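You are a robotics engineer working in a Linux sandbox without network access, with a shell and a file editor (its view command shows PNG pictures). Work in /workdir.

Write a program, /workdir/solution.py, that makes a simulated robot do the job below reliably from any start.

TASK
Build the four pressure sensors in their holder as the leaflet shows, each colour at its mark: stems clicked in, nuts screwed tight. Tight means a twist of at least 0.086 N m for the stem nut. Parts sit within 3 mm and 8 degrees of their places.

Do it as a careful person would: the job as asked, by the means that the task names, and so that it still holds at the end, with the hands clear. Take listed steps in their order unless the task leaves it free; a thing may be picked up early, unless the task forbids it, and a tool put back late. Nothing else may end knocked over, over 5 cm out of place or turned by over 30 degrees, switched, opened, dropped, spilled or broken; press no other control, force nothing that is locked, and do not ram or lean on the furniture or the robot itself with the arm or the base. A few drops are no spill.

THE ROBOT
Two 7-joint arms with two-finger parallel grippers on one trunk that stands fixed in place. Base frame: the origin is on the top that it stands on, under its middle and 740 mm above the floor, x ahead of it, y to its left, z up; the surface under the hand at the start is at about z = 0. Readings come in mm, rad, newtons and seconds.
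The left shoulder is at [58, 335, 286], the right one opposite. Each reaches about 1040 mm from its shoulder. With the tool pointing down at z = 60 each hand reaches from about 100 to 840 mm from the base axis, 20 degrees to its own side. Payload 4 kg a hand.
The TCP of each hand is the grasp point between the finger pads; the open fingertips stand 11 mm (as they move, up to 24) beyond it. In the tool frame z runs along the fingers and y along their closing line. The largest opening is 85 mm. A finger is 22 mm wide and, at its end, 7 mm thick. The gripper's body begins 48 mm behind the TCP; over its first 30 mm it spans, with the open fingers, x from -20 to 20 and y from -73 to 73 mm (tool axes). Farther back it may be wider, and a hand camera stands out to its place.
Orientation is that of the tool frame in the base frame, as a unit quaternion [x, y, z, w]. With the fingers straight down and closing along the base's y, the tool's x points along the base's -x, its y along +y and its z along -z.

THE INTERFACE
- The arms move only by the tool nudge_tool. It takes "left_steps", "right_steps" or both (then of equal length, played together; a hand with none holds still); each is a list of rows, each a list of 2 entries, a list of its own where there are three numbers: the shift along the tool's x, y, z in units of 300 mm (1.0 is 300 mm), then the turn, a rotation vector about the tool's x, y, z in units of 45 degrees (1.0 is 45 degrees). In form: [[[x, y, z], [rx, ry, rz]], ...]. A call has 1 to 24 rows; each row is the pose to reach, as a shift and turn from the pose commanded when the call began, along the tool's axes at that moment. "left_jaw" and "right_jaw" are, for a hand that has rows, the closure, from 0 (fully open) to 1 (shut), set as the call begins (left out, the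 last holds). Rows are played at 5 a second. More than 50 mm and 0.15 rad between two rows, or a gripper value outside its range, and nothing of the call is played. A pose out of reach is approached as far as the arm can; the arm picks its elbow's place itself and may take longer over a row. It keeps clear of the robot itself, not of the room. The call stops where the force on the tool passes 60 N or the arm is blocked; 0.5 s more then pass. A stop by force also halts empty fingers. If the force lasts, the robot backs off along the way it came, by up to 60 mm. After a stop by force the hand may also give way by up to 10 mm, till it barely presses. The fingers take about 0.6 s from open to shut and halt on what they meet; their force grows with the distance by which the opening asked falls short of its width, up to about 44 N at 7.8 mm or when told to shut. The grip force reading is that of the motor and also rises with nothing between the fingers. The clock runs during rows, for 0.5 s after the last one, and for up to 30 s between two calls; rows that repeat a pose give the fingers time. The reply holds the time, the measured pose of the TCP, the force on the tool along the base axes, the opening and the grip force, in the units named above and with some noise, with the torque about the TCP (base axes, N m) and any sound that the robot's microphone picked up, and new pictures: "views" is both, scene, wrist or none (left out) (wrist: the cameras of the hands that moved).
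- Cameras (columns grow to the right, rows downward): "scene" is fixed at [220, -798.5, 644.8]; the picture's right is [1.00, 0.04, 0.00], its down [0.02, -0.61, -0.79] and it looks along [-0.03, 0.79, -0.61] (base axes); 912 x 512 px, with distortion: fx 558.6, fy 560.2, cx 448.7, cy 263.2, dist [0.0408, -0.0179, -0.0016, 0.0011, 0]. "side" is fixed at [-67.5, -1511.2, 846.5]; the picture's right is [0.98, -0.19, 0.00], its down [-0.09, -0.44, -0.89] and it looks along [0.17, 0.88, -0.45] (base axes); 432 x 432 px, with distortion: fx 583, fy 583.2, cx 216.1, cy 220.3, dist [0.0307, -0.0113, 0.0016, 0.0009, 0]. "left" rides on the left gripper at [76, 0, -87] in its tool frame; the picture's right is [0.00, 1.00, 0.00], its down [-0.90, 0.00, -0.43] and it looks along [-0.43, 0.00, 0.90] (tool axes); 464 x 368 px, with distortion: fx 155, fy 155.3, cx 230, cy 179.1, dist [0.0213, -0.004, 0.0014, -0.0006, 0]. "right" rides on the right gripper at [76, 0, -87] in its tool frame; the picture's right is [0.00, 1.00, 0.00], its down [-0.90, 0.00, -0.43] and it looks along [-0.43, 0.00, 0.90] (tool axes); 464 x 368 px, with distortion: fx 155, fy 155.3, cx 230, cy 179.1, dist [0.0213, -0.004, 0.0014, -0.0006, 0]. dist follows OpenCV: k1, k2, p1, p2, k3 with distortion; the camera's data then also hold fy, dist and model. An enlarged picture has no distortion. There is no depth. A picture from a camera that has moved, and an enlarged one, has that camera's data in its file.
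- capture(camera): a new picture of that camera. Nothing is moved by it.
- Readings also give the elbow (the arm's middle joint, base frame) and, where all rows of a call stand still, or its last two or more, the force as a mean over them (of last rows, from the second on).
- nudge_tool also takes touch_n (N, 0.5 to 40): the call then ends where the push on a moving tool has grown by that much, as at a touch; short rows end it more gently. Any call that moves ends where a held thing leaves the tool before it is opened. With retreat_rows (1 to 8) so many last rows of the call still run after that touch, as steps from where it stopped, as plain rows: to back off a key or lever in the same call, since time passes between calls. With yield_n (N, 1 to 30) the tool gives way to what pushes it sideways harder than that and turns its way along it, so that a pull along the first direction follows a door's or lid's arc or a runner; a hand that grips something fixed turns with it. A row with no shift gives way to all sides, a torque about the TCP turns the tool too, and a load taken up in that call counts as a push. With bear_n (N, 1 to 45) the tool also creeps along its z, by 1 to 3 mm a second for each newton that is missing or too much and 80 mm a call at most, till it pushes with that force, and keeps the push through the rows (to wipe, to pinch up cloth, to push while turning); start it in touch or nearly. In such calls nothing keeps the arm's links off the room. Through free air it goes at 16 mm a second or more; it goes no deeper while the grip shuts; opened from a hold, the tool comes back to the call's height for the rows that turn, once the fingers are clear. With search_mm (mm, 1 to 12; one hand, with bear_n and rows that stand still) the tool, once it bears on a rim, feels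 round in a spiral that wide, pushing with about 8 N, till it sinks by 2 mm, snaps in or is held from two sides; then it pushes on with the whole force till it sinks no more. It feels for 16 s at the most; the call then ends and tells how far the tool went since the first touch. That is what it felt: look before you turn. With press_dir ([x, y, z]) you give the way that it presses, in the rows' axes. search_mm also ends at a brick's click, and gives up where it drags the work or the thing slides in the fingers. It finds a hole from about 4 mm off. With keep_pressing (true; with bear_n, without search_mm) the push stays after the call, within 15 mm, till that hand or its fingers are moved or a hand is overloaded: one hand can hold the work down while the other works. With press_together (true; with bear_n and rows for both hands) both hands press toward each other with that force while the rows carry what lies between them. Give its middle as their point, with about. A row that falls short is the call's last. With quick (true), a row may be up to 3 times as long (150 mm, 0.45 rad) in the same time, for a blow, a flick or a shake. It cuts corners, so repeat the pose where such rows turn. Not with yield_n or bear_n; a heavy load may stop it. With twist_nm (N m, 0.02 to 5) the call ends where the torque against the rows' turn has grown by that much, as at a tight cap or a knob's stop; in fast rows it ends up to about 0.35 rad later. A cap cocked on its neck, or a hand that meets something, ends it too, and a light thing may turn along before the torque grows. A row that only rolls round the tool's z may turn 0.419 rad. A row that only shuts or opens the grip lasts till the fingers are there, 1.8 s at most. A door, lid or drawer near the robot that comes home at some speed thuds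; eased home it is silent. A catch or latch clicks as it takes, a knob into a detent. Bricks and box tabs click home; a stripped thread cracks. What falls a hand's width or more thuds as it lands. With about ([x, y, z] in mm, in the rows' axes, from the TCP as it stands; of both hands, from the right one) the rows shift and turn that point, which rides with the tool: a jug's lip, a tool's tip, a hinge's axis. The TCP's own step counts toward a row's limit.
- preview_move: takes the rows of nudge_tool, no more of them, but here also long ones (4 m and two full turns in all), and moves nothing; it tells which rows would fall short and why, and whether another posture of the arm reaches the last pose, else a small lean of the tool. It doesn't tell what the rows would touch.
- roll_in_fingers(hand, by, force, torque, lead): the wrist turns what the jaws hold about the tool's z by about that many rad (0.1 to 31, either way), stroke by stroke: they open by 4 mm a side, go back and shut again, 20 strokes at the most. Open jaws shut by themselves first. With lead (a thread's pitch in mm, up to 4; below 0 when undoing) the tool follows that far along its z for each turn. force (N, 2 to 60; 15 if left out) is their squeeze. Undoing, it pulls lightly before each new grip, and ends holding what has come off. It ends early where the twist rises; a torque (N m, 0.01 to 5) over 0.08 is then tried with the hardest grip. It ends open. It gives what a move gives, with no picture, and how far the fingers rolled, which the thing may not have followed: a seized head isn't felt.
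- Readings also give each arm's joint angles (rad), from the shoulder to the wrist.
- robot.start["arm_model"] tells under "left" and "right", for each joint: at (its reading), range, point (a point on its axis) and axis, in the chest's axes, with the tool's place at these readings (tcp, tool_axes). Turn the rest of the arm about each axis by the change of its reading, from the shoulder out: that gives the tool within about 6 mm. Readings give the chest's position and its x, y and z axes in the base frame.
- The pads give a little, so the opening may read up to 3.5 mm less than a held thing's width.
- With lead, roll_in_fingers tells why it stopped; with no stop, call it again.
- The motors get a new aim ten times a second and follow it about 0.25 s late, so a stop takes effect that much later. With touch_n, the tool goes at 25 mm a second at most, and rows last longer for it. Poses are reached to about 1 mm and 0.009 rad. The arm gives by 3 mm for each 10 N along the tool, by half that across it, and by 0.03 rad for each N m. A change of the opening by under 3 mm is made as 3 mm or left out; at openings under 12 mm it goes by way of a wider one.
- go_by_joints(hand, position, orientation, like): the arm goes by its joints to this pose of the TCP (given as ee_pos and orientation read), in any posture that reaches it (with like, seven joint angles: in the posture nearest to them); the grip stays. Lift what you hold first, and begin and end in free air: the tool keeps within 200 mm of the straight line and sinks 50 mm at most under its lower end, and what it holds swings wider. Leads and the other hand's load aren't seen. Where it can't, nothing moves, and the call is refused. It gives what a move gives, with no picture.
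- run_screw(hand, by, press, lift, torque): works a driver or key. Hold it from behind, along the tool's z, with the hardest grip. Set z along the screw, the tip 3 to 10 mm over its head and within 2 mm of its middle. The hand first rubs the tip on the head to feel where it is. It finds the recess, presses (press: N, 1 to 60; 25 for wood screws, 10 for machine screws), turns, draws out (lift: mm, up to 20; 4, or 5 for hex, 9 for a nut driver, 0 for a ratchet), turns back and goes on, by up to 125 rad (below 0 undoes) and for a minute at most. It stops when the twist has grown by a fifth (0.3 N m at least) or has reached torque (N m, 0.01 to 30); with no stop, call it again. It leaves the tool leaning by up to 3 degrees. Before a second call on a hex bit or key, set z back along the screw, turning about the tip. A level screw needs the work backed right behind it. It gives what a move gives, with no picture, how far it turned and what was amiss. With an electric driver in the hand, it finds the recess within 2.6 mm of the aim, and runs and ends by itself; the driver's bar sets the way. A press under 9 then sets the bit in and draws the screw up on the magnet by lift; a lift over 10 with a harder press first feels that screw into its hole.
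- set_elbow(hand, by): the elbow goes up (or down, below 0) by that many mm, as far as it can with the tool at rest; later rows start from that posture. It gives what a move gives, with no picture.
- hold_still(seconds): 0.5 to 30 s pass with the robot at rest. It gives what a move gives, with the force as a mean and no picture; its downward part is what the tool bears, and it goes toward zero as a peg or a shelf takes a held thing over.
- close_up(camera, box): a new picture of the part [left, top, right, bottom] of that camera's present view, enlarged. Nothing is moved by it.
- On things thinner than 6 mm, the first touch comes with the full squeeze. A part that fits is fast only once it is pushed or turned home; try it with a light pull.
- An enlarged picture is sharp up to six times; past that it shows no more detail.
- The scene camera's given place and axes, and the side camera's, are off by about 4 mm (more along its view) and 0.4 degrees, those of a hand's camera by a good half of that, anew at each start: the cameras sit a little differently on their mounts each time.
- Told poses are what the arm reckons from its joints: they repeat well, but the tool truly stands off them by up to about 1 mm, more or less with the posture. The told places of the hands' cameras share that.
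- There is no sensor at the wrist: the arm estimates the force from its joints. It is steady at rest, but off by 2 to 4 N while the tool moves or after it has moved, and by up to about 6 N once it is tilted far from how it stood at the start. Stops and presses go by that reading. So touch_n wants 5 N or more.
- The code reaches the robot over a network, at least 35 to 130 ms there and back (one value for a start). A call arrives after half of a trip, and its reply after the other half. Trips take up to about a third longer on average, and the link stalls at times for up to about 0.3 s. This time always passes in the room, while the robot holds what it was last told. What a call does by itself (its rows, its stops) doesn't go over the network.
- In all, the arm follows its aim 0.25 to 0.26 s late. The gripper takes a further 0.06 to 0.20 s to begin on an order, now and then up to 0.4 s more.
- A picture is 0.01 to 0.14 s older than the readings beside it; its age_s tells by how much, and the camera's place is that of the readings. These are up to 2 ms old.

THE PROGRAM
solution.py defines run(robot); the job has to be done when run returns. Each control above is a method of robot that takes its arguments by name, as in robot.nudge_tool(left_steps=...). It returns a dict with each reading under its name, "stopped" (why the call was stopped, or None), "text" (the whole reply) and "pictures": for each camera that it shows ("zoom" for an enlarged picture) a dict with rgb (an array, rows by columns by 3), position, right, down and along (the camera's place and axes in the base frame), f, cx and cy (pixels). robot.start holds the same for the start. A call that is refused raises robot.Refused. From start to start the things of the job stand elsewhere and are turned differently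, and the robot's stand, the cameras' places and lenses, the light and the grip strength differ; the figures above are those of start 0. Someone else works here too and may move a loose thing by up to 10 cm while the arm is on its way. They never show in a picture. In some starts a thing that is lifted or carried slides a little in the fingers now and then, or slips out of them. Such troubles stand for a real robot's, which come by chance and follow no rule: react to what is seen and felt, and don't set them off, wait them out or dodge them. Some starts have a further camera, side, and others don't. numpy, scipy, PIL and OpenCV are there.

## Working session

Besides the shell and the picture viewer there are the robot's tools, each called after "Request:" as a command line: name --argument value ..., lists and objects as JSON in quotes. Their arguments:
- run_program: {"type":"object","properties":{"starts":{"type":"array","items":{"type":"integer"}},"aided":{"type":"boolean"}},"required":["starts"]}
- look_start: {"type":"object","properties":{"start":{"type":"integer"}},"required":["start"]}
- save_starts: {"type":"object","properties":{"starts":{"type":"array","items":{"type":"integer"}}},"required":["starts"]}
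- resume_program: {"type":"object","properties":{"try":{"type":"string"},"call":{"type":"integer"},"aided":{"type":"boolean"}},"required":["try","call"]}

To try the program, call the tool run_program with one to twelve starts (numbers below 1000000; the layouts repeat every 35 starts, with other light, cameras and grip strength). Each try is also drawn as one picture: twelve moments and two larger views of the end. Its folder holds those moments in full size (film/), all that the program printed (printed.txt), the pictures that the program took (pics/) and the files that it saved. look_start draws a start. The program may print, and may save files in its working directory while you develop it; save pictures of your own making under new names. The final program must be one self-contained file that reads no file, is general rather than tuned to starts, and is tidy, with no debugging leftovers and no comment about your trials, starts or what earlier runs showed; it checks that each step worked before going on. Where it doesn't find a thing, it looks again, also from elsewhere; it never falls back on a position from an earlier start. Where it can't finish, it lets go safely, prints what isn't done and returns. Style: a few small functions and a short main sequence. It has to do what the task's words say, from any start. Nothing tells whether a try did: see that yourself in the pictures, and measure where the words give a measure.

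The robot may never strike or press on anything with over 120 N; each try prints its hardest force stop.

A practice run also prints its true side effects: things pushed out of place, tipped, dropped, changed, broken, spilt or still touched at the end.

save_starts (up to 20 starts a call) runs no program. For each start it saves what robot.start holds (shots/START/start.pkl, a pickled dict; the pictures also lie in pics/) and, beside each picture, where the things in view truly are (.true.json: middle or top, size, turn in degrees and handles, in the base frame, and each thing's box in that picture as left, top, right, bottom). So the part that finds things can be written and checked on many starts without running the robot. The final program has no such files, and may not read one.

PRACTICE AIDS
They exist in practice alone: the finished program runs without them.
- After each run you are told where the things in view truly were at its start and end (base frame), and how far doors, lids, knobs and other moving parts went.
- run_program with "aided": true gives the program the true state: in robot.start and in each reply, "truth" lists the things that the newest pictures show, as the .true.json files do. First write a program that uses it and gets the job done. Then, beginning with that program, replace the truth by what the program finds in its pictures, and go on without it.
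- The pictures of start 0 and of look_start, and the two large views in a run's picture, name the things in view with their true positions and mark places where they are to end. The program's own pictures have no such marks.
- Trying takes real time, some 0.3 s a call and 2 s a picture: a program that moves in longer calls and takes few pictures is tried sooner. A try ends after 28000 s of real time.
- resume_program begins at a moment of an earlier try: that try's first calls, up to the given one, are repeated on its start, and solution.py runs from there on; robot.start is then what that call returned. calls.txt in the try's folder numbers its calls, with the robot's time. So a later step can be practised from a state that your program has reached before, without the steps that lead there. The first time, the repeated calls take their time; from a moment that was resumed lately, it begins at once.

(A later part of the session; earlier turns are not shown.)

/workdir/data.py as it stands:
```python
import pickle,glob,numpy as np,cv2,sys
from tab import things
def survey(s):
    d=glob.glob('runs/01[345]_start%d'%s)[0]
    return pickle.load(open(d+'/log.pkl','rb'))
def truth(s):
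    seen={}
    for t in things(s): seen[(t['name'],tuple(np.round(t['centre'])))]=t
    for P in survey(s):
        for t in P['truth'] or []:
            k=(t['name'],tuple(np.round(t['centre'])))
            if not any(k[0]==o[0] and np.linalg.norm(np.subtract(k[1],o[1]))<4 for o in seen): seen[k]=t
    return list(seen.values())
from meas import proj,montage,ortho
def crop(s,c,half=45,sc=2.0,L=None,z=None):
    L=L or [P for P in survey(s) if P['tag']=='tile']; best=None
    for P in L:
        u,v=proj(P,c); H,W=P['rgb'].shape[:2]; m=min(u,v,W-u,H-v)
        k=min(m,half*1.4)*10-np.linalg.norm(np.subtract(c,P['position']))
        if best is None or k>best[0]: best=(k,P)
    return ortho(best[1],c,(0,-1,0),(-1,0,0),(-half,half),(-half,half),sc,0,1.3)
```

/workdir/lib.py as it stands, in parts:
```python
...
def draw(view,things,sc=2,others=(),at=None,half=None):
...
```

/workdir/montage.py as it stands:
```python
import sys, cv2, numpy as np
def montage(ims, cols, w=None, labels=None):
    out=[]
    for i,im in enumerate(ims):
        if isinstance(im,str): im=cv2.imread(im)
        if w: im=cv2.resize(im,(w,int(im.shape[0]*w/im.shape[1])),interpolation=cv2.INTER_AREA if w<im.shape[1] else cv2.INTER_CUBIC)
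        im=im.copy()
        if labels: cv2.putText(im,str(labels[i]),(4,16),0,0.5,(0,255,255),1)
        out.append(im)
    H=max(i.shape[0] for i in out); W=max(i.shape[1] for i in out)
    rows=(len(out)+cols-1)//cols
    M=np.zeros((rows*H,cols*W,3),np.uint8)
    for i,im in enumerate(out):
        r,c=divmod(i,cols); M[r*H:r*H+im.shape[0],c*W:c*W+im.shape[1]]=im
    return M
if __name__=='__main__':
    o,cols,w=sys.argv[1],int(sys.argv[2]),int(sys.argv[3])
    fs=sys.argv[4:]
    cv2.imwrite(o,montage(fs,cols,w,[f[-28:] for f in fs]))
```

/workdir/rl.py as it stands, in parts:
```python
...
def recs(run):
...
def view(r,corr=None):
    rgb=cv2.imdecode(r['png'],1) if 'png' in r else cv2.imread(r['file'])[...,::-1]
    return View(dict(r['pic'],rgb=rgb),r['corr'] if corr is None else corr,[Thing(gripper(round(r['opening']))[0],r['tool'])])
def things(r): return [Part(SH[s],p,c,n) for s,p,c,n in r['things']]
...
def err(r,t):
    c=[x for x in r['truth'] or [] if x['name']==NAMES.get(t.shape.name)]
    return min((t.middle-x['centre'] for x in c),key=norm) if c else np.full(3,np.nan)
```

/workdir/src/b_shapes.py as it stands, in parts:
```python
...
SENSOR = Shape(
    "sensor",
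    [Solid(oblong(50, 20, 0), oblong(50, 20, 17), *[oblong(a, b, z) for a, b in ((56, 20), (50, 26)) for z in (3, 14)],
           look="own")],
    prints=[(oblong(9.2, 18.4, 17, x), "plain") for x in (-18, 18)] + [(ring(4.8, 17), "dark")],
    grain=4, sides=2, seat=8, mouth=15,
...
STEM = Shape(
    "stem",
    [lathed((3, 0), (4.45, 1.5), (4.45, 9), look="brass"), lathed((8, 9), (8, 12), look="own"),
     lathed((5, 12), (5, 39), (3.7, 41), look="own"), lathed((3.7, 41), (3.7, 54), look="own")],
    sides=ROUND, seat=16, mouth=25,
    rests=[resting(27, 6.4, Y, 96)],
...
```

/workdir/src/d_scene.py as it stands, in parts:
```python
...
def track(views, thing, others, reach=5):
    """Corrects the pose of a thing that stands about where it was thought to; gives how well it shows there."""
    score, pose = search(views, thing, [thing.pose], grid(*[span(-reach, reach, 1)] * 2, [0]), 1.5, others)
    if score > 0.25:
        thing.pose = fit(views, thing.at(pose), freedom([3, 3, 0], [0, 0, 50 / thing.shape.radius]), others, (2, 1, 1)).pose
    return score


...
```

```bash
cd /workdir && cat src/f_job.py; cat mk dev/wrap.py dev/fast.py
```

```text
# ---------------------------------------------------------------- looking

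TILES = [(left, top, left + 132, top + 105) for left in (108, 224) for top in (0, 89)]


def viewpoints(target, height):
    """Tool poses at that height in which the camera has the target straight ahead, clear of the fingers."""
    leans = np.vstack([turn(X, span(-30, 30, 15) * DEG), turn(Y, np.array([-30, -15, 15, 30]) * DEG)])
    poses = shifted((spins(ROUND)[:, None] @ DOWN @ frame(leans)).reshape(-1, 4, 4), target) @ frame(origin=-76 * X)
    return shifted(poses, poses[:, :3, 2] * ((height - poses[:, 2, 3]) / poses[:, 2, 2])[:, None])


def prepare(cell):
    """Finds how the hands' cameras sit, and takes the hands out of each other's way."""
    for arm in cell.arms:
        arm.move(raised(arm.aim, HIGH - arm.aim[2, 3]))
        views = [arm.picture(carried(arm.pose, face), 9) for face, _ in pad_faces(arm.opening).prints]
        arm.correction = calibrate(views, arm.pose, arm.opening)
        with suppress(Trouble):
            arm.go_home()


def scan(cell, spot, facing):
    """A wide picture of the table round a spot, and four enlarged ones."""
    options = viewpoints(spot * [1, 1, 0], HIGH)[:, None]
    arm, _ = cell.go_to_best(options, options[:, 0, :3, 0] @ facing,
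                             lambda arm, index: arm.crowding(options[index], arm.opening, cell.others()))
    return arm.close_up((0, 0, *arm.lens.rgb.shape[1::-1])), [arm.close_up(box) for box in TILES]


def meet_holder(cell):
    """Finds the holder and lists the parts that its marks ask for."""
    for spot in grid([380, 600], [-50, 250, -350], [0]):
        tiles = scan(cell, spot, X)[1]
        cell.holder.pose = find_holder(tiles)
        if cell.holder.pose is not None:
            break
    else:
        raise Trouble("the holder is not to be seen")
    for colour, x in zip(find_marks(tiles, cell.holder), POCKETS):
        cell.marks.append(Thing(MARK, cell.holder.pose @ frame(origin=(x, MARK_ROW, 7.3)), colour))
        cell.parts.append(Part(SENSOR, None, colour, f"{colour} sensor", cell.holder,
                               frame(turn(UP, 90 * DEG), (x, 0, SENSOR.seat))))
    for shape, sensor in list(product((STEM, GROMMET, NUT), cell.parts)):
        cell.parts.append(Part(shape, None, "dark" if shape is GROMMET else sensor.colour, f"{sensor.name}'s {shape.name}",
                               sensor, raised(frame(), shape.seat - SENSOR.seat), cell.parts[-len(POCKETS)]))


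def survey(cell, spots, facing, least):
    """Looks over the spots for all things whose places are not known."""
    wide, tiles = zip(*[scan(cell, spot, facing) for spot in spots])
    tiles = sum(tiles, [])
    if cell.leaflet.pose is None:
        cell.leaflet.pose = find_leaflet(wide, cell.holder)
    for thing, views in (cell.bar, tiles), (cell.carton, wide):
        if thing.pose is None:
            thing.pose = find_wooden(views, thing.shape, cell.others())
    corners = carried(cell.holder.pose, oblong(1200, 720, 0, y=-50))[:, :2]
    for part in sorted(cell.parts, key=lambda part: -part.shape.radius):
        if part.pose is None:
            score, pose = find_part(tiles, part, cell.others(), cell.decoys, np.c_[corners.min(0), corners.max(0)])
            part.pose = pose if score > least else None


def survey_table(cell, swing=0.0):
    spots = np.array([(x, y, 0) for x in (-310, 10, 330) for y in (-170, 50)])
    survey(cell, carried(cell.holder.pose, spots), turn(UP, swing) @ cell.holder.pose[:3, 1], 0.35)


def look_closely(cell, thing):
    """Two close views of a thing's place, from points some way apart."""
    spot, others = np.minimum(thing.middle, [np.inf, np.inf, 25]), cell.others(thing)
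    options = viewpoints(spot, CLOSE)[:, None] @ frame(origin=[-38 * Y, 38 * Y])
    around = spot + ring(thing.shape.radius, 0, 6)

    def penalty(arm, index):
        eyes = (options[index] @ arm.lens.pose)[:, :3, 3]
        return arm.crowding(options[index], arm.opening, others) + 4 * np.mean([hidden(eye, around, others) for eye in eyes])

    arm, index = cell.go_to_best(options, abs(options[:, 0, :3, 1] @ thing.pose[:3, 2]), penalty)
    first = arm.picture(spot[None], 65)
    arm.move(options[index, 1])
    return [first, arm.picture(spot[None], 65)]


def measure_holder(cell):
    track(look_closely(cell, cell.marks[0]) + look_closely(cell, cell.marks[-1]), cell.holder, cell.others(cell.holder))


def inspect(cell, part):
    """Measures a part and its neighbours from close by; tells whether it is there."""
    views, spot, others = look_closely(cell, part), part.middle * [1, 1, 0], cell.others(part)
    for other in cell.bar, *cell.parts:
        if other in others and other.distance(spot[None])[0] < 55:
            track(views, other, cell.others(other))
    score, pose = find_part(views, part, others, cell.decoys, spot[:2, None] + [-50, 50])
    if score < max(0.45, (part.shape is GROMMET) * 0.65 - 0.04 * part.attempts):
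        cell.doubt(part)
        return False
    part.pose = settle(views, part.at(pose), others)
    return True


def locate(cell, part):
    """Finds a loose part: where it was last seen, else round there, else anywhere on the table."""
    if part.pose is not None:
        spot = part.middle
        if inspect(cell, part):
            return
        survey(cell, [spot], cell.holder.pose[:3, 1], 0.5)
    if part.pose is None or not inspect(cell, part):
        survey_table(cell, next(cell.swings))
        if part.pose is None or not inspect(cell, part):
            raise Trouble("it is not to be seen")


# ---------------------------------------------------------------- picking and placing

ATTEMPTS = 10
APPROACH = 38               # height over a grip from which the hand takes its last look
PUSH = 30                   # how far a part is pushed at a time
NUDGES = [(0, 0), (0, 0), (1.7, 0), (-1.7, 0), (3.4, 0), (-3.4, 0), (0, 1.5), (0, -1.5)]


def transfers(cell, part, pose, goals, extras=0):
    """The grips on a part at that pose, their widths, and what each costs if the part is to go to one of the goals."""
    tools, widths, drawbacks = grasps(part.shape, 15 if part.attempts < 2 else 7.5)
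    picks, others = pose @ spins(part.shape.sides)[:, None] @ tools, cell.others(part)
    tips = picks[..., 2, 3] + fingertip(widths) * picks[..., 2, 2] - 11 * abs(picks[..., 2, 0])
    spin, kind = np.nonzero((picks[..., 2, 2] < -0.37) & (abs(picks[..., 2, 1]) < 0.25) & (tips > 0))
    kinds, rank = np.unique(kind, return_inverse=True)
    picks, places = picks[spin, kind], goals @ tools[kinds, None]
    ends = {arm: extras + arm.effort(places) for arm in cell.arms}

    @lru_cache(None)
    def end_penalty(arm, k):
        total, _ = cheapest(ends[arm][k], lambda goal: arm.crowding(places[k, goal], widths[kinds[k]] + SPREAD, others))
        return total - ends[arm][k].min()

    def penalty(arm, index):
        crowding = 2 * arm.crowding(picks[index], widths[kind[index]] + 4, others)
        return crowding if np.isinf(crowding) else crowding + end_penalty(arm, rank[index])

    costs = drawbacks[kind] + [ends[arm].min(1)[rank] for arm in cell.arms]
    return tools[kind], widths[kind], (np.stack([raised(picks, APPROACH), picks], 1), costs, penalty)


def destinations(cell, part):
    """First the poses in which a part is seated; then poses on a free spot, with the cost of seating it from each."""
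    seats = part.goal @ spins(2 if part.shape is SENSOR else ROUND)
    yield True, seats, 0
    spots = grid(span(100, 700, 20), span(-400, 400, 20), [0])
    room = np.min([thing.distance(spots + 5 * UP) - 15 * thing.shape.berth
                   for thing in cell.others(part) if thing.shape is not TABLE], 0)
    effort = sum(arm.effort(frame(arm.parking[:3, :3], spots + 25 * UP)).clip(0, 3) for arm in cell.arms)
    spot = spots[np.argmax(room.clip(None, 70) - 10 * effort - norm(spots - part.middle, axis=1) / 30 - 5 * cell.outside(spots))]
    spares = np.vstack([shifted(spins(12) @ rest, spot) for rest in part.shape.rests])
    onward = np.minimum([cell.best(*transfers(cell, part, spare, seats)[2])[0] for spare in spares], 20)
    spares = np.vstack(spares[:, None] @ spins(2))
    yield False, spares, onward.repeat(2)
    yield False, raised(spares, 12), 0


def reach_for(cell, part):
    """Takes a hand over the part, for the grip that best suits both ends of its way; gives arm, grip and width."""
    for seated, goals, extras in destinations(cell, part):
        grips, widths, (options, costs, penalty) = transfers(cell, part, part.pose, goals, extras)
        with suppress(NoWay):
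            arm, index = cell.go_to_best(options, costs, penalty, limit=9 + 5 * part.attempts if seated else np.inf)
            part.pose = options[index, 1] @ inv(grips[index])   # of its like poses, the one that this grip refers to
            room = arm.clearance(raised(options[index, 1], 6), widths[index] + 4, cell.others(part))
            arm.grip(widths[index] + np.clip(room + 2, 4, 12))
            return arm, grips[index], widths[index]
    raise NoWay("no hand can get at it")


def tips_down(headings):
    """Upright and tilted tool poses that have the lowest edge of the fingertips at the origin's height."""
    hands = (spins(headings)[:, None] @ DOWN @ frame(turn(Y, span(-60, 60, 15) * DEG))).reshape(-1, 4, 4)
    return shifted(hands, 11 * abs(hands[:, 2, :1]) * UP) @ frame(origin=-fingertip(10) * UP)


def swivel(cell, part):
    """Turns a lying stem that no grip reaches, by pinching it askew."""
    pinches = shifted(tips_down(ROUND), part.middle - 4 * UP)
    skews = np.arcsin(abs(pinches[:, :3, 1] @ part.pose[:3, 2]).clip(0, 0.9))
    gapes, costs = 16 + 28 * np.tan(skews), np.where(abs(skews - 35 * DEG) < 20 * DEG, 0, np.inf)
    arm, index = cell.go_to_best(np.stack([raised(pinches, APPROACH), pinches], 1), costs,
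                                 lambda arm, index: arm.crowding(pinches[index], gapes[index], cell.others(part)))
    arm.grip(gapes[index])
    if arm.lower(pinches[index]) < 3:
        arm.grip(9)
        arm.release()


def pushes(part, others):
    """Ways for the fingertips to push a part along the table: start and end points, and what each costs."""
    corners, others = part.corners, [other for other in others if other.shape is not TABLE]
    for axes in spins(12):
        way, points = axes[:3, 0], local(axes, corners)
        first, *rooms = [min(other.distance(corners + gone * way).min() for other in others) for gone in span(0, PUSH, 6)]
        if min(rooms) > np.clip(first - 0.5, -3, 2):
            cost = norm(part.middle + PUSH * way - 400 * X) / 10 - min(rooms[-1], 25) / 5
            for height, aside in product(np.arange(points[:, 2].min() + 3, points[:, 2].max() - 2, 3), (0, 0.3, -0.3)):
                along, across, _ = points[points[:, 2] > height + 2].T
                touch = axes[:3, :3] @ [along.min(), across.min() + (0.5 + aside) * np.ptp(across), height]
                yield touch - 20 * way, touch + (PUSH - 8) * way, cost + height / 5 + 8 * abs(aside)


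def shove(cell, part):
    """Pushes a part that no grip reaches towards more room, with the fingers shut."""
    others = cell.others(part)
    ways = [(frame(origin=[start + APPROACH * UP, *np.linspace(start, end, 4)]) @ hand, cost)
            for (start, end, cost), hand in product(pushes(part, others), tips_down(12))]
    if ways:
        options, costs = map(np.array, zip(*ways))
        arm, index = cell.go_to_best(options, costs, lambda arm, index: arm.crowding(options[index], 0, others))
        arm.grip(0)
        if arm.lower(options[index, 1]) < 2:
            arm.lower(options[index, -1], 2 * TOUCH)
        arm.shunned.append(options[index, 1])
        part.pose = shifted(part.pose, 0.7 * (arm.pose - options[index, 1])[:3, 3] * [1, 1, 0])


def pick(cell, part):
    arm, grip, width = reach_for(cell, part)
    if track([arm.picture(part.corners, 10)], part, cell.others(part)) < 0.25:
        raise Trouble("it is no longer there")
    tool = part.pose @ grip
    arm.move(shifted(tool, APPROACH * (UP - tool[2, 1] * tool[:3, 1])))
    if arm.lower(tool) < 2.5:
        if cell.readings["stopped"]:
            arm.move(raised(arm.aim, 1))
        arm.grip(width - (2.3 if part.shape is GROMMET else 9))
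        if cell.readings[f"{arm.side}_grip_force"] < 0.9:
            cell.decoys.append(part.pose)
        elif -3.5 < arm.opening - width < 2.8:
            arm.part, arm.hold, arm.width = part, shifted(inv(grip), local(arm.pose, tool[:3, 3]) * [1, 0, 1]), width
            return arm
        arm.grip(max(width, arm.opening) + 5)
    arm.shunned.append(tool)
    raise Trouble("the fingers did not get hold of it")


def carry(cell, arm, may_seat=True):
    """Takes the held part over its seat, or else over a free spot; gives the pose to lower it to, and which it is."""
    part, others = arm.part, cell.others(arm.part)
    for seated, goals, extras in islice(destinations(cell, part), not may_seat, None):
        places = goals @ inv(arm.hold)
        options = np.stack([raised(places, 20 + seated * (part.shape.mouth - part.shape.seat)), places], 1)
        with suppress(NoWay):
            _, index = cell.go_to_best(options, extras,
                                       lambda arm, index: arm.crowding(raised(places[index], 4), arm.opening + SPREAD, others))
            return goals[index], seated
    raise Trouble("there is no way to put it down")


def insert(cell, arm, goal, nudge):
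    """Looks at the held part's seat and lowers it in, a little aside by the nudge; lets go if it goes in."""
    part, depth = arm.part, arm.part.shape.mouth - arm.part.shape.seat
    seat = inv(part.base.pose) @ goal
    if part.base is not cell.holder:
        track([arm.picture(part.base.corners, 8)], part.base, cell.others(part.base))
    across = unit(arm.pose[:3, 1] * [1, 1, 0])
    tool = shifted(part.base.pose @ seat @ inv(arm.hold), nudge[0] * np.cross(across, UP) + nudge[1] * across)
    if angle_between(tool, arm.aim) > 4 * DEG:
        return
    arm.move(raised(tool, depth + 5))
    entered = tool[2, 3] + max(0.55 * depth, depth - 10)
    arm.lower(raised(tool, -3))
    if part.shape in (SENSOR, STEM) and arm.pose[2, 3] > entered:
        arm.lower(raised(tool, -3), 2 * TOUCH)
        if arm.pose[2, 3] > entered:
            arm.feel_in()
    if arm.pose[2, 3] < entered:
        arm.release()
        part.pose, part.placed = part.goal, True
    else:
        arm.move(raised(arm.aim, 20))


def fetch(cell, part):
    locate(cell, part)
    try:
        arm = pick(cell, part)
    except NoWay:
        if part.attempts:
            swivel(cell, part) if part.shape is STEM and part.attempts % 2 else shove(cell, part)
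        raise
    try:
        for nudge in NUDGES:
            goal, seated = carry(cell, arm)
            insert(cell, arm, goal, nudge) if seated else arm.put_down()
            if not arm.part:
                return
        raise Trouble("it does not go in")
    finally:
        if arm.part:
            with suppress(Trouble):
                carry(cell, arm, may_seat=False)
            arm.put_down()


# ---------------------------------------------------------------- pressing and screwing

TORQUE = 0.14               # N m, well over the 0.086 asked for
PITCH = 1.0


def stand_over(cell, part, tips, opening, sweep=0.0):
    """Takes a hand upright over a placed part, with room to roll; gives it and its pose with the tips at that height."""
    sensor = part if part.shape is SENSOR else part.base
    others = [thing for thing in cell.others(sensor) if norm((thing.middle - sensor.middle)[:2]) > 8]
    rolls = frame(turn(UP, np.r_[0, span(-sweep, sweep, 25 * DEG)]))
    poses = raised(spins(ROUND)[:, None] @ DOWN @ rolls, tips + fingertip(opening) - SENSOR.seat)
    lows, lift = sensor.pose @ poses, 85 - tips
    arm, index = cell.go_to_best(np.hstack([raised(lows[:, :1], lift), lows]), 0,
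                                 lambda arm, index: arm.crowding(lows[index], opening, others))
    arm.grip(opening)
    if track([arm.picture(sensor.corners, 8)], sensor, cell.others(sensor)) < 0.25:
        raise Trouble("its sensor is not to be seen")
    arm.move(raised(sensor.pose @ poses[index, 0], 12 if part is sensor else lift - 8))
    return arm, sensor.pose @ poses[index, 0]


def press(cell, part):
    """Feels with the fingertips that the part's top is as low as it should be, and presses it home if need be."""
    opening, forces = {SENSOR: (0, [12]), STEM: (0, [24, 40]), GROMMET: (13.5, [15, 30]), NUT: (10.5, [])}[part.shape]
    arm, tool = stand_over(cell, part, part.shape.seat + part.shape.height, opening)
    arm.lower(raised(tool, -5))
    for force in forces:
        if arm.pose[2, 3] - tool[2, 3] > (-2.5 if part.shape is STEM and not part.clicked else 2):
            arm.lower(raised(tool, -0.8 * force), force)
    excess = arm.pose[2, 3] - tool[2, 3]
    arm.move(raised(tool, excess + 25))
    if abs(excess) > 2.5:
        part.placed = False
        raise Trouble(f"its top is {excess:.0f} mm off its height")
    if part.shape is STEM and not part.clicked and part.attempts < ATTEMPTS - 1:
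        raise Trouble("it has not clicked")


def screw(cell, part):
    """Turns the nut down its thread until it has taken the torque twice running."""
    arm, tool = stand_over(cell, part, NUT.seat + 11, 25, 50 * DEG)
    if arm.lower(tool) > 3:
        raise Trouble("the fingers did not get round it")
    tight = 0
    for _ in range(12):
        stopped = arm.call("roll_in_fingers", hand=arm.side, by=2 * np.pi, lead=PITCH, torque=TORQUE)
        if "nothing" in stopped:
            arm.grip(25)
            part.placed = False
            raise Trouble("it is not on its stem")
        tight = (tight + 1) * ("torque asked" in stopped)
        if tight == 2:
            return
        arm.move(frame(arm.aim[:3, :3], tool[:3, 3]))
    raise Trouble("it does not get tight")


# ---------------------------------------------------------------- the job

def build_in(cell, part):
    """One attempt at a part; one that is only put down or pushed for a better grip stays to be done."""
    cell.current = part
    if not part.placed:
        fetch(cell, part)
    if part.placed:
        if part.shape is NUT:
            screw(cell, part)
        press(cell, part)
        part.done = True


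def build_step(cell, parts):
    for part in parts * ATTEMPTS:
        try:
            if not part.done and (part.after is None or part.after.done):
                build_in(cell, part)
        except Trouble as trouble:
            print(f"{part.name}: {trouble}")
        part.attempts += 1


def stand_down(cell):
    """Puts down whatever is still held, and takes the hands clear."""
    for arm in sorted(cell.arms, key=lambda arm: not arm.part):
        with suppress(Trouble):
            if arm.part:
                arm.put_down()
            arm.park()


def run(robot):
    cell = Cell(robot)
    try:
        prepare(cell)
        meet_holder(cell)
        survey_table(cell)
        measure_holder(cell)
        for shape in SENSOR, STEM, GROMMET, NUT:
            build_step(cell, [part for part in cell.parts if part.shape is shape])
    except Trouble as trouble:
        print(f"stopped: {trouble}")
    stand_down(cell)
    undone = [part.name for part in cell.parts if not part.done] if cell.parts else ["everything"]
    print("not done:", ", ".join(undone) or "nothing")
#!/bin/bash
cd /workdir
if [ "$1" = final ]; then cat src/*.py > solution.py; else cat src/*.py dev/wrap.py $1 > solution.py; fi
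python3 -c "import solution" && wc -l solution.py


# ================================================================ DEV WRAPPER
import pickle as _pk, time as _tm, os as _os, traceback as _tb
np.set_printoptions(precision=1, suppress=True, linewidth=200)
_S = dict(n=0, depth=0, truth=[], cell=None, t=0.0, fn=[], tt={})
_NAMES = {'sensor': 'wheel sensor', 'stem': 'sensor stem', 'grommet': 'rubber grommet', 'nut': 'stem nut'}
_SH = {x.name: x for x in (SENSOR, STEM, NUT, GROMMET, HOLDER, BAR, CARTON, LEAFLET, MARK, TABLE, TRUNK, COLUMN)}
def _p(*a): print('%4d %6.1f ' % (_S['n'], _S['t']) + '  ' * _S['depth'] + ' '.join(map(str, a)), flush=True, file=_S['f'])
def _err(th):
    if th.pose is None: return 'None'
    s = '%s ax%s' % (th.middle, np.array2string(th.pose[:3, 0 if th.shape.sides <= 2 else 2], precision=2))
    c = [t for t in _S['truth'] if t['name'] == _NAMES.get(th.shape.name)]
    if c: s += ' ERR%s' % min((th.middle - t['centre'] for t in c), key=norm)
    return s
def _r(v):
    if isinstance(v, Thing): return (getattr(v, 'name', '') or v.shape.name)
    if isinstance(v, Arm): return v.side
    if isinstance(v, (float, np.floating)): return '%.2f' % v
    if isinstance(v, np.ndarray): return str(v[:3, 3]) if v.shape == (4, 4) else '<>' if v.size > 4 else str(v)
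    if isinstance(v, tuple): return ','.join(map(_r, v))
    if isinstance(v, (int, str, bool, np.bool_, np.integer)): return str(v)
    return ''
def _dump(cell): return [(t.shape.name, None if t.pose is None else t.pose.copy(), t.colour, getattr(t, 'name', '')) for t in cell.others()]
class _Robot:
    def __init__(s, r): s.r, s.start, s.Refused = r, r.start, r.Refused; s.log = open('log.pkl', 'wb')
    def __getattr__(s, name):
        def f(**k):
            _S['n'] += 1
            try: r = getattr(s.r, name)(**k)
            except s.r.Refused as e: _p('REFUSED', name, e); raise
            _S['t'] = r.get('time_s', _S['t']); c = _S['cell']
            if r.get('truth') and r.get('pictures'): _S['truth'] = r['truth']
            h = k.get('hand') or k.get('camera') or ('left' if 'left_steps' in k else 'right')
            if name == 'close_up':
                a = c.arms[h == 'right'] if h in ('left', 'right') else c.arms[0]
                _pk.dump(dict(n=_S['n'], fn=list(_S['fn']), hand=h, pic={x: y for x, y in r['pictures']['zoom'].items() if x != 'rgb'}, corr=a.correction, tool=a.pose, opening=a.opening, things=_dump(c), truth=r.get('truth'), held=a.part and a.part.name), s.log); s.log.flush()
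            elif name == 'preview_move':
                if 'fall short' in r['text']: _p('. preview', r['text'][:260].replace('\n', ' '))
            elif name != 'capture':
                o = {x: round(y, 2) if isinstance(y, float) else y for x, y in k.items() if not x.endswith('steps') and x not in ('hand', 'press_dir')}
                extra = [l[:230] for l in r['text'].split('\n') if l.strip() and name != 'set_elbow' and not l.startswith(('time_s', 'left_', 'right_', 'chest', 'truth', 'left joints', 'right joints', 'stops so far'))]
                _p('.', name[:5], h[0], len(k.get(h + '_steps', [])), o or '', np.array(r[h + '_ee_pos']), 'F', np.array(r[h + '_contact_force']), 'Tz %.2f o%.1f g%.0f' % (r[h + '_torque'][2], r[h + '_opening'], r[h + '_grip_force']), ' | '.join(extra))
            return r
        return f
def _trace(name):
    g = globals()[name]
    def f(*a, **k):
        th = next((x for x in a if isinstance(x, Thing)), None); quiet = name in ('track', 'track_held', 'find_part', 'settle')
        if name == 'build_in':
            c = a[0]; _pk.dump(dict(things=[(x.pose) for x in (c.holder, c.leaflet, c.bar, c.carton)], marks=[(m.pose, m.colour) for m in c.marks], corr=[x.correction for x in c.arms],
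                parts=[{x: (y.name if isinstance(y, Shape) else ('#', (c.parts + [c.holder]).index(y)) if isinstance(y, Thing) else y) for x, y in vars(p).items()} for p in c.parts]), open('state_%d.pkl' % _S['n'], 'wb'))
        if not quiet: _p('>', name, _r(th))
        _S['depth'] += 1; _S['fn'].append(name + ':' + _r(th)); t0 = _tm.process_time()
        try: out = g(*a, **k)
        except Trouble as e:
            if not hasattr(e, 'seen'): _p('TROUBLE', e); e.seen = 1; _S['troubles'] = _S.get('troubles', 0) + 1
            if _S['troubles'] > globals().get('_MAXT', 12) and name == 'build_in': raise SystemError('dev stop')
            raise
        finally: _S['depth'] -= 1; _S['fn'].pop(); dt = _tm.process_time() - t0; _S['tt'][name] = _S['tt'].get(name, 0) + dt
        if name == 'track_held': _p('  prior', _err(th))
        if name in ('track_held', 'settle'): th = th.at(out)
        if name == 'find_part': th = th.at(out[1])
        if quiet or out is not None: _p('<', name, _r(th), _r(out), _err(th) if th and quiet else '', 'cpu%.1f' % dt if dt > 1 else '')
        if name in ('reach_for', 'carry', 'stand_over'):
            arm = next((x for x in a if isinstance(x, Arm)), None) or out[0]; _p('  tilt %.0f' % (np.arccos(-arm.pose[2, 2].clip(-1, 1)) / DEG), 'q', np.array2string(np.array(arm.cell.readings[arm.side + '_joint angles']), precision=2))
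        return out
    globals()[name] = f
for _n in 'prepare meet_holder survey inspect reach_for pick carry put_down insert stand_over press screw build_in track shove swivel find_part settle'.split() + globals().get('_MORE', []):
    if _n in globals(): _trace(_n)
_run, _init = run, Cell.__init__
def _cinit(s, r): _S['cell'] = s; _init(s, r)
Cell.__init__ = _cinit
def run(robot):
    global prepare, meet_holder, survey_table, measure_holder
    _S['f'] = open('log.txt', 'w')
    if robot.start['time_s'] > 1:
        st = _pk.load(open(open('/workdir/tmp/resume.txt').read().strip(), 'rb')); keep = survey_table
        def prepare(c):
            for x, p in zip((c.holder, c.leaflet, c.bar, c.carton), st['things']): x.pose = p
            c.marks += [Thing(MARK, *m) for m in st['marks']]
            for a, k in zip(c.arms, st['corr']): a.correction = k
            c.parts += [Part(SENSOR) for _ in st['parts']]
            for p, d in zip(c.parts, st['parts']):
                for x, y in d.items(): setattr(p, x, _SH[y] if x == 'shape' else (c.parts + [c.holder])[y[1]] if isinstance(y, tuple) and y[0] == '#' else y)
        def meet_holder(c): pass
        def measure_holder(c): pass
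        def survey_table(c):
            global survey_table
            survey_table = keep
    t0 = _tm.time()
    try: _run(_Robot(robot))
    except Exception: _p('CRASH', _tb.format_exc()); print('CRASH', _tb.format_exc().strip().split('\n')[-1][:150])
    print('calls %d sim %.0f real %.0f cpu %.0f' % (_S['n'], _S['t'], _tm.time() - t0, _tm.process_time()), {k: round(v) for k, v in _S['tt'].items() if v > 15})

def screw(cell, part): pass
_press = press
def press(cell, part):
    if part.shape is not NUT: _press(cell, part)
_MAXT = 22
```

```bash
cd /workdir && ls; ls -d */0[12]*_start* 2>/dev/null | head -40; cat lg tb
```

```text
ba.py
colstat.py
data.py
dev
devlib.py
ed.py
exp.py
fake.py
held.sh
lg
lib.py
meas.py
mk
montage.py
mos.py
old
padfit.py
pics
plotlay.py
rl.py
runs
see.py
shots
showlog.py
solution.py
src
start0
t_all.py
t_fix.py
t_plan.py
tab.py
tb
tip.py
tmp
runs/010_start26
runs/011_start26
runs/012_start26
runs/013_start0
runs/013_start1
runs/013_start10
runs/013_start11
runs/013_start2
runs/013_start3
runs/013_start4
runs/013_start5
runs/013_start6
runs/013_start7
runs/013_start8
runs/013_start9
runs/014_start12
runs/014_start13
runs/014_start14
runs/014_start15
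runs/014_start16
runs/014_start17
runs/014_start18
runs/014_start19
runs/014_start20
runs/014_start21
runs/014_start22
runs/014_start23
runs/015_start24
runs/015_start25
runs/015_start26
runs/015_start27
runs/015_start28
runs/015_start29
runs/015_start30
runs/015_start31
runs/015_start32
runs/015_start33
runs/015_start34
runs/016_start1
runs/016_start10
#!/bin/bash
# lg run from to
awk -v a=$2 -v b=$3 '$1>=a && $1<=b' runs/$1/log.txt | sed -e 's/stopped in row \([0-9]*\) ([a-z]* hand): the force on the tool changed.*/TOUCH\1/; s/; the commanded.*//; s/  */ /g; s/\[ /[/g' | cut -c1-${4:-150}
#!/bin/bash
# tb run pattern before [after] [max] [width]
grep -m${5:-1} -B$3 -A${4:-0} -E "$2" runs/$1/log.txt | sed -e 's/stopped in row \([0-9]*\) ([a-z]* hand): the force on the tool changed.*/TOUCH\1/; s/; the commanded.*//; s/  */ /g; s/\[ /[/g' -e "s/'//g; s/ sensor's//" | cut -c1-${6:-170}
```

```bash
cd /workdir && ./tb 022_start28 "> press .*stem" 0 14 5 190 | head -90
```

```text
 243 361.1 > press blue sensors stem
 243 361.1 > stand_over blue sensors stem
 245 364.0 . nudge l 11 [636. 27.7 108.6] F [-0.3 -1.6 -0.1] Tz -0.12 o20.3 g0 
 246 365.4 . nudge l 3 {left_jaw: 1.0} [636. 27.6 108.5] F [-0.8 -1.4 -0.4] Tz -0.14 o0.0 g26 
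 247 365.4 < track blue sensor 0.53 [638.6 28.1 16.5] ax[-0. 1. 0.] ERR[2.6 -0.9 -0.5] 
 248 366.8 . nudge l 3 [638.7 28.2 100.5] F [0. -0.9 0.4] Tz -0.01 o0.0 g26 
 248 366.8 < stand_over blue sensors stem left,[638.6 28.1 94. ] 
 248 366.8 tilt 0 q [0.56 1.01 0.2 0.89 -0.18 1.26 -1.7 ]
 249 369.1 . nudge l 8 {touch_n: 6} [639.4 28. 95. ] F [-0.2 -1. 0.9] Tz -0.01 o0.0 g26 TOUCH8
 250 372.3 . nudge l 12 {touch_n: 24} [643.3 25.6 94.4] F [0.2 -1.4 -0.3] Tz -0.17 o0.0 g26 TOUCH12
 251 376.7 . nudge l 19 {touch_n: 40} [643.9 25.2 88.2] F [-1.1 0.2 31.5] Tz -0.13 o0.0 g27 heard: snap
 252 377.9 . nudge l 3 [637.2 29.6 103.2] F [0.5 -1.4 -1.1] Tz -0.14 o0.0 g26 
 252 377.9 TROUBLE its top is -6 mm off its height
 252 377.9 > build_in red sensors stem
 252 377.9 > inspect red sensors stem
--
 287 444.1 > press yellow sensors stem
 287 444.1 > stand_over yellow sensors stem
 289 449.1 . nudge r 21 [526.3 -333.9 366. ] F [-0.7 -0.5 0.5] Tz -0.15 o20.3 g0 
 291 452.8 . nudge l 14 [494.2 29. 107.4] F [0.9 -0.2 -0.5] Tz -0.12 o25.3 g0 
 292 454.0 . set_e l 0 {by: 300} [494.3 29.1 107.6] F [0.8 -0.5 -0.6] Tz -0.11 o25.3 g0 
 293 455.4 . nudge l 3 {left_jaw: 1.0} [494.3 29.1 107.6] F [0.9 -0.4 -0.5] Tz -0.10 o0.0 g27 
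 294 455.4 < track yellow sensor 0.79 [494.9 28. 16.5] ax[0. 1. 0.] ERR[-1.1 -1. -0.5] 
 295 456.8 . nudge l 3 [494.3 28. 101.6] F [-0.6 -1.1 0.1] Tz -0.02 o0.0 g26 
 295 456.8 < stand_over yellow sensors stem left,[494.9 28. 94. ] 
 295 456.8 tilt 0 q [0.49 0.74 -0.2 1.49 0.17 0.93 -0.21]
 296 459.0 . nudge l 8 {touch_n: 6} [495.9 27.2 95. ] F [-0.5 0.2 1. ] Tz -0.03 o0.0 g27 TOUCH8
 297 461.7 . nudge l 12 {touch_n: 24} [498.9 25.7 95.2] F [0.2 0.3 2.2] Tz -0.03 o0.0 g26 TOUCH11
 298 465.6 . nudge l 19 {touch_n: 40} [498.8 25.8 93.7] F [-0.8 -0.6 3. ] Tz -0.10 o0.0 g26 heard: snap | TOUCH16
 299 466.8 . nudge l 3 [494.5 27.7 118.3] F [-0.9 -1.6 -1.6] Tz -0.14 o0.0 g27 
 299 466.8 > build_in green sensors stem
--
 322 506.6 > press green sensors stem
 322 506.6 > stand_over green sensors stem
 324 511.8 . nudge l 22 [530.7 336.4 363.5] F [0.4 -2.1 -0.7] Tz -0.13 o20.3 g0 
 326 515.5 . nudge r 15 [565.8 27.9 109. ] F [-1. -2. -2.1] Tz -0.17 o20.3 g0 
 327 517.0 . nudge r 3 {right_jaw: 1.0} [565.7 27.9 109. ] F [-0.9 -1.9 -2.4] Tz -0.18 o0.0 g26 
 328 517.0 < track green sensor 0.81 [565.7 28.3 16.5] ax[0. 1. 0.] ERR[-0.3 -0.7 -0.5] 
 329 518.4 . nudge r 3 [565.9 28.5 101.1] F [0.4 -1.4 0.4] Tz -0.21 o0.0 g26 
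 329 518.4 < stand_over green sensors stem right,[565.7 28.3 94. ] 
 329 518.4 tilt 0 q [0.51 0.94 -0.25 1.07 0.23 1.16 -0.23]
 330 520.5 . nudge r 8 {touch_n: 6} [566.2 29. 94.9] F [-0.3 -1.1 1.3] Tz -0.23 o0.0 g26 TOUCH7
 331 523.5 . nudge r 12 {touch_n: 24} [568.8 30.8 94.9] F [-0.3 0.3 2.3] Tz -0.19 o0.0 g26 TOUCH12
 332 527.7 . nudge r 19 {touch_n: 40} [568.5 30.7 93.6] F [-0.3 -0.6 1.9] Tz -0.18 o0.0 g26 heard: snap | TOUCH18
 333 528.9 . nudge r 3 [565.7 27.4 118.7] F [-0.8 -1.2 -1.5] Tz -0.11 o0.0 g26 
 333 528.9 > build_in blue sensors stem
 333 528.9 > inspect blue sensors stem
--
 548 789.4 > press red sensors stem
 548 789.4 > stand_over red sensors stem
 550 793.9 . nudge r 18 [426. 29.4 109.2] F [-0.6 -1.7 -1.6] Tz -0.23 o20.3 g0 
 551 795.5 . nudge r 3 {right_jaw: 1.0} [426. 29.4 109.1] F [-0.5 -1.8 -1.9] Tz -0.23 o0.0 g26 
 552 795.5 < track red sensor 0.84 [425.9 29.5 16.5] ax[0. 1. 0.] ERR[-0.1 -0.5 -0.5] 
 553 796.9 . nudge r 3 [425.9 29.4 100.8] F [-0.6 -2.8 -1.3] Tz -0.17 o0.0 g26 
 553 796.9 < stand_over red sensors stem right,[425.9 29.5 94. ] 
 553 796.9 tilt 0 q [0.75 0.69 -0.04 1.56 0.04 0.88 2.34]
 554 798.9 . nudge r 8 {touch_n: 6} [426. 29.2 94.9] F [-1.4 -1.6 -0.1] Tz -0.11 o0.0 g26 TOUCH7
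 555 801.5 . nudge r 12 {touch_n: 24} [426.4 29.4 93.9] F [-1.3 -0.7 0.2] Tz -0.21 o0.0 g25 heard: snap | TOUCH10
 556 802.8 . nudge r 3 [425.3 29.3 119. ] F [-0.6 -1.1 0.2] Tz -0.15 o0.0 g26 
 556 802.8 > build_in blue sensors stem
 556 802.8 > survey 
 558 808.3 . nudge r 24 [519.2 -304.8 345.9] F [-1.3 -1.9 -0.3] Tz -0.02 o0.0 g26 
 559 810.0 . nudge r 5 [526.6 -334. 365.3] F [0.7 0. 1.3] Tz -0.11 o0.0 g26 
```

```bash
cd /workdir && cat see.py rl.py | head -80; python3 see.py 022_start28 636 29 25 247 247 50 . o
```

```text
# see.py run x y z from to [half] [pattern]: crops round a point
from rl import *
run=sys.argv[1]; q=np.array(sys.argv[2:5],float); a,b=map(int,sys.argv[5:7]); half=int((sys.argv[7:] or [150])[0]); pat=(sys.argv[8:] or [''])[0]; ims=[]; ns=[]
for n,r in recs(run).items():
    if a<=n<=b and pat in ' '.join(r['fn']):
        v=view(r)
        if v.f>200 and v.shows(q,20): sc=3*norm(v.eye-q)/v.f; ims.append(draw(v,[t for t in things(r) if t.shape in (SENSOR,STEM,NUT,GROMMET)] if 'o' in sys.argv[9:] else [],sc,at=q,half=half)); ns.append(n)
print(ns); cv2.imwrite('tmp/m.png',montage(ims[:2*(1400//(2*half))],1400//(2*half)))
from lib import *
import glob,os,json
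SH={x.name:x for x in (SENSOR,STEM,NUT,GROMMET,HOLDER,BAR,CARTON,LEAFLET,MARK,TABLE,TRUNK,COLUMN)}
def recs(run):
    f=open('runs/%s/log.pkl'%run,'rb'); out={}
    while True:
        try: r=pickle.load(f)
        except EOFError: break
        r['run']=run; out[r['n']]=r
    fs=sorted(glob.glob('runs/%s/pics/*_zoom.png'%run),key=lambda p:int(os.path.basename(p).split('_')[0]))
    for r,p in zip(out.values(),fs): r['file']=p
    return out
def view(r,corr=None):
    rgb=cv2.imdecode(r['png'],1) if 'png' in r else cv2.imread(r['file'])[...,::-1]
    return View(dict(r['pic'],rgb=rgb),r['corr'] if corr is None else corr,[Thing(gripper(round(r['opening']))[0],r['tool'])])
def things(r): return [Part(SH[s],p,c,n) for s,p,c,n in r['things']]
def named(r,name): return next(t for t in things(r) if (t.name or t.shape.name)==name)
def err(r,t):
    c=[x for x in r['truth'] or [] if x['name']==NAMES.get(t.shape.name)]
    return min((t.middle-x['centre'] for x in c),key=norm) if c else np.full(3,np.nan)
[]Traceback (most recent call last):
  File "/workdir/see.py", line 8, in <module>
    print(ns); cv2.imwrite('tmp/m.png',montage(ims[:2*(1400//(2*half))],1400//(2*half)))
                                       ~~~~~~~^^^^^^^^^^^^^^^^^^^^^^^^^^^^^^^^^^^^^^^^^
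  File "/workdir/montage.py", line 10, in montage
    H=max(i.shape[0] for i in out); W=max(i.shape[1] for i in out)
ValueError: max() iterable argument is empty
```

View /workdir/tmp/m.png

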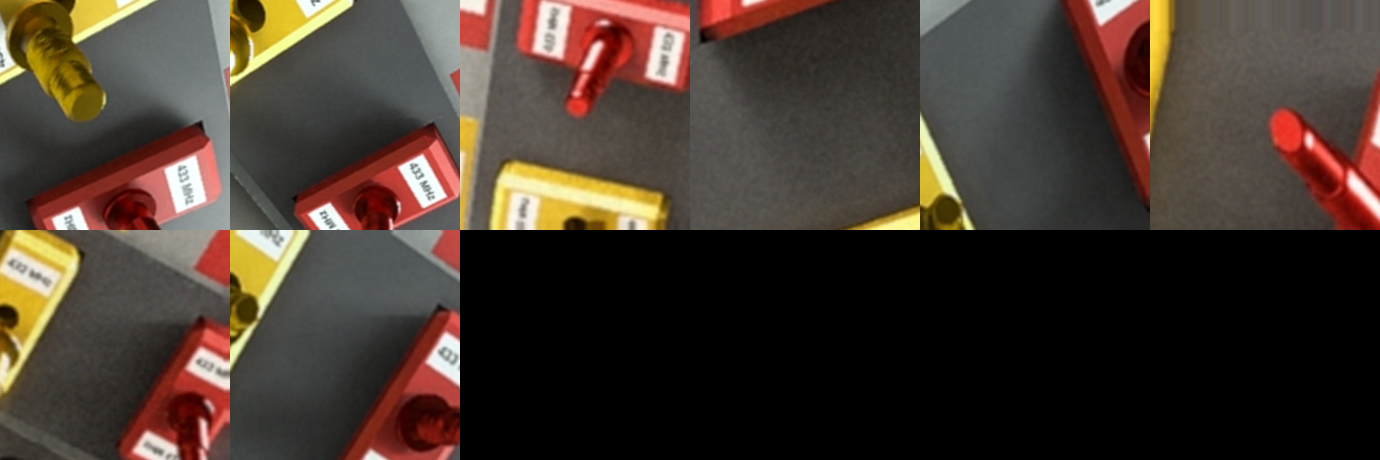

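```bash
cd /workdir && cat lib.py | head -60; cat > tmp/a.py <<'E'
from rl import *
R=recs('022_start28'); ims=[]
for n in (247,294,328,552):
    r=R[n]; v=view(r); print(n,v.f,r['fn'])
    ims.append(draw(v,[t for t in things(r) if t.shape in (SENSOR,STEM)],1.5))
cv2.imwrite('tmp/m.png',montage(ims,2))
E
python3 - < tmp/a.py
```

```text
import glob as _g
for _f in sorted(_g.glob('/workdir/src/*.py')): exec(compile(open(_f).read(),_f,'exec'))
import pickle,time,sys
from data import survey as survey_log,truth
from montage import montage
np.set_printoptions(precision=2,suppress=True,linewidth=170)
def draw(view,things,sc=2,others=(),at=None,half=None):
    im=cv2.resize(np.uint8(view.rgb[...,::-1]),None,fx=sc,fy=sc,interpolation=cv2.INTER_CUBIC)
    for t in things:
        if t is None or t.pose is None: continue
        for look,p,o,seen in view.outline(t,[x for x in others if x is not t]):
            for (u,v),k in zip(view.pixels(p),seen):
                if abs(u)<5000 and abs(v)<5000: cv2.circle(im,(int(((u+.5)*sc-.5)*16),int(((v+.5)*sc-.5)*16)),16,(255,255,0) if k else (255,0,255),-1,cv2.LINE_AA,4)
    if at is not None:
        u,v=view.pixels(np.array(at,float)); im=cv2.getRectSubPix(im,(2*half,2*half),(float(u*sc),float(v*sc)))
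    return im
def load_views(s):
    L=survey_log(s); corr={}
    for h in ('left','right'):
        corr[h]=pickle.load(open('tmp/padcorr.pkl','rb'))[2*s+(h=='right')]
    V={k:[View(P,corr[P['hand']],[Thing(gripper(85)[0],frame(P['R'],P['p']))]) for P in L if P['tag']==k] for k in('wide','tile')}
    return V['wide'],V['tile'],corr
NAMES={'sensor':'wheel sensor','stem':'sensor stem','grommet':'rubber grommet','nut':'stem nut'}
def scene(s):
    S={x.name:x for x in (SENSOR,STEM,NUT,GROMMET,HOLDER,BAR,CARTON,LEAFLET,MARK)}
    return [Thing(S[n],p,c) for n,p,c in pickle.load(open('tmp/scene%d.pkl'%s,'rb'))]
Thing.__repr__=Part.__repr__=lambda s:getattr(s,'name','') or s.colour+' '+s.shape.name
Shape.__repr__=lambda s:s.name
247 935.2 ["build_in:blue sensor's stem", "press:blue sensor's stem", "stand_over:blue sensor's stem"]
294 934.2 ["build_in:yellow sensor's stem", "press:yellow sensor's stem", "stand_over:yellow sensor's stem"]
328 934.2 ["build_in:green sensor's stem", "press:green sensor's stem", "stand_over:green sensor's stem"]
552 934.2 ["build_in:red sensor's stem", "press:red sensor's stem", "stand_over:red sensor's stem"]
```

View /workdir/tmp/m.png

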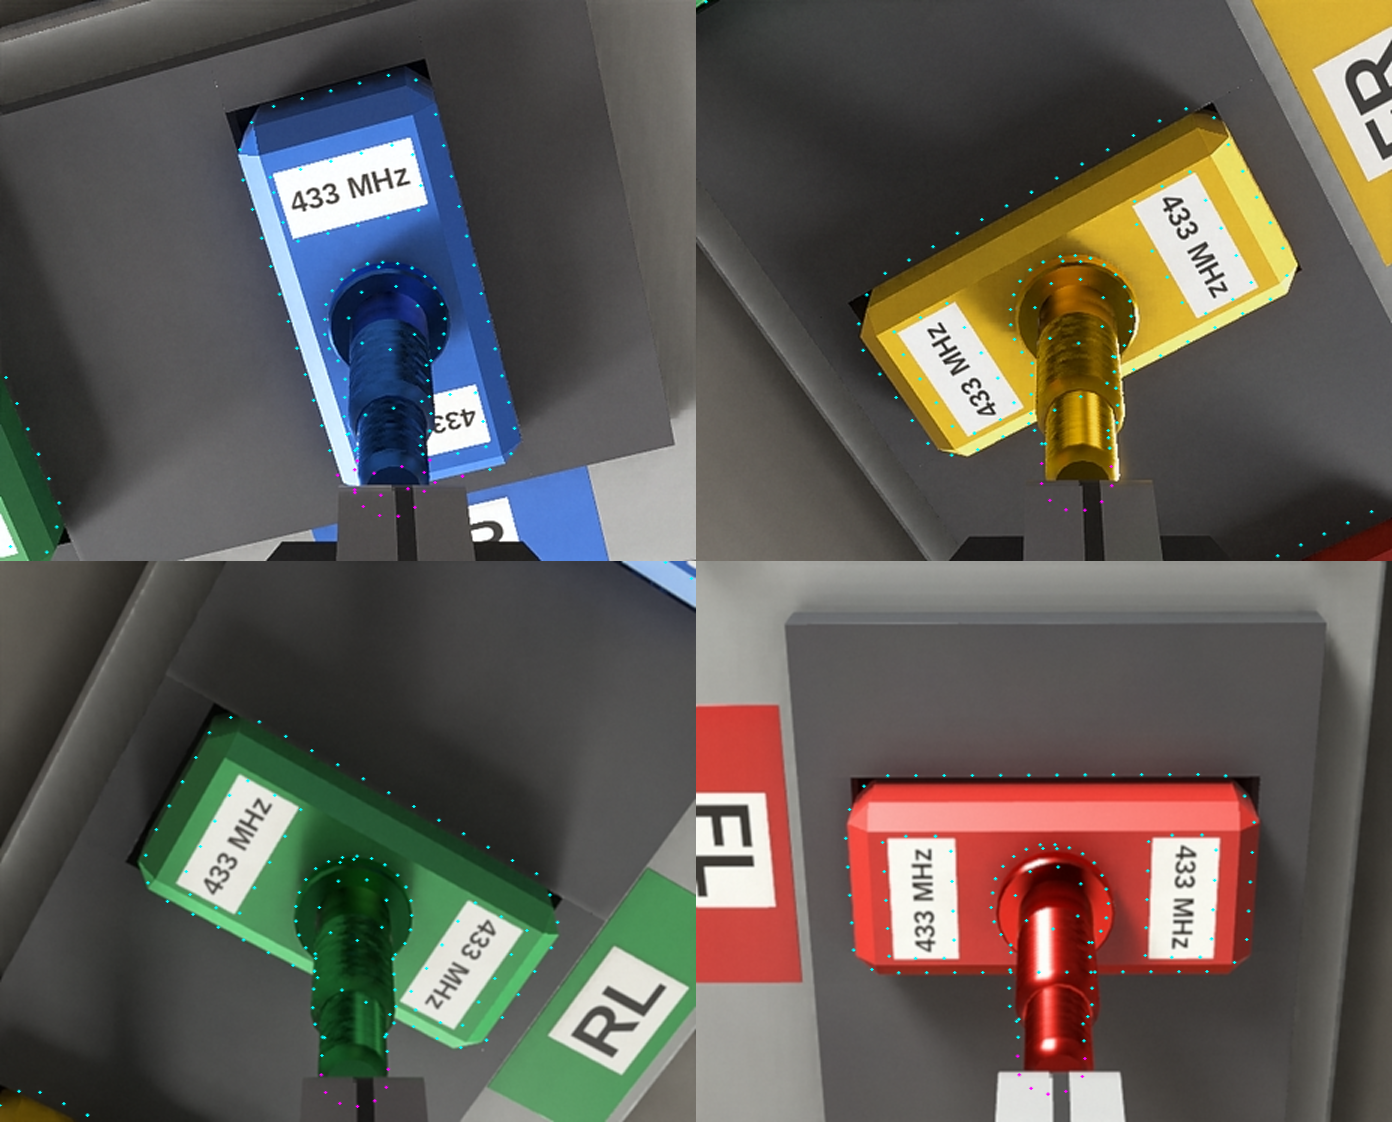

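```bash
cd /workdir && cat > tmp/a.py <<'E'
from rl import *
import glob
from multiprocessing import Pool
def job(run):
    out=[]
    for n,r in recs(run).items():
        f=r['fn'][-1] if r['fn'] else ''
        if f.startswith(('stand_over','insert')) and r['truth']:
            name=f.split(':')[1].split("'")[0]; v=view(r); res=[]
            for reach in (5,2,1,0):
                T=things(r); s=next(t for t in T if t.name==name); O=[t for t in T if t is not s]
                e0=err(r,s); sc=track([v],s,O,reach); res.append(np.r_[sc,err(r,s)[:2]])
            out.append((run,n,f,e0[:2],np.array(res)))
    return out
runs=[os.path.basename(p) for p in glob.glob('runs/02[0-2]_start*')+glob.glob('runs/019_start*')]
with Pool(4) as P: out=sum(P.map(job,runs),[])
A=np.array([o[4] for o in out]); print(len(A))
print('err pct',np.percentile(norm(A[:,:,1:],axis=2),[50,90,99,100],axis=0)); print('prior',np.percentile([norm(o[3]) for o in out],[50,90,99,100])); print('score',np.percentile(A[:,:,0],[0,1,10,50],axis=0))
for o in out:
    if norm(o[4][:,1:]-o[4][0,1:],axis=1).max()>0.6: print(o[:3],o[3],o[4].ravel())
E
python3 - < tmp/a.py 2>&1 | head -40
```

```text
multiprocessing.pool.RemoteTraceback: 
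"""
Traceback (most recent call last):
  File "<stdin>", line 6, in job
  File "/workdir/rl.py", line 5, in recs
    f=open('runs/%s/log.pkl'%run,'rb'); out={}
FileNotFoundError: [Errno 2] No such file or directory: 'runs/021_start18/log.pkl'
"""

The above exception was the direct cause of the following exception:

Traceback (most recent call last):
  File "<stdin>", line 16, in <module>
FileNotFoundError: [Errno 2] No such file or directory: 'runs/021_start18/log.pkl'
```

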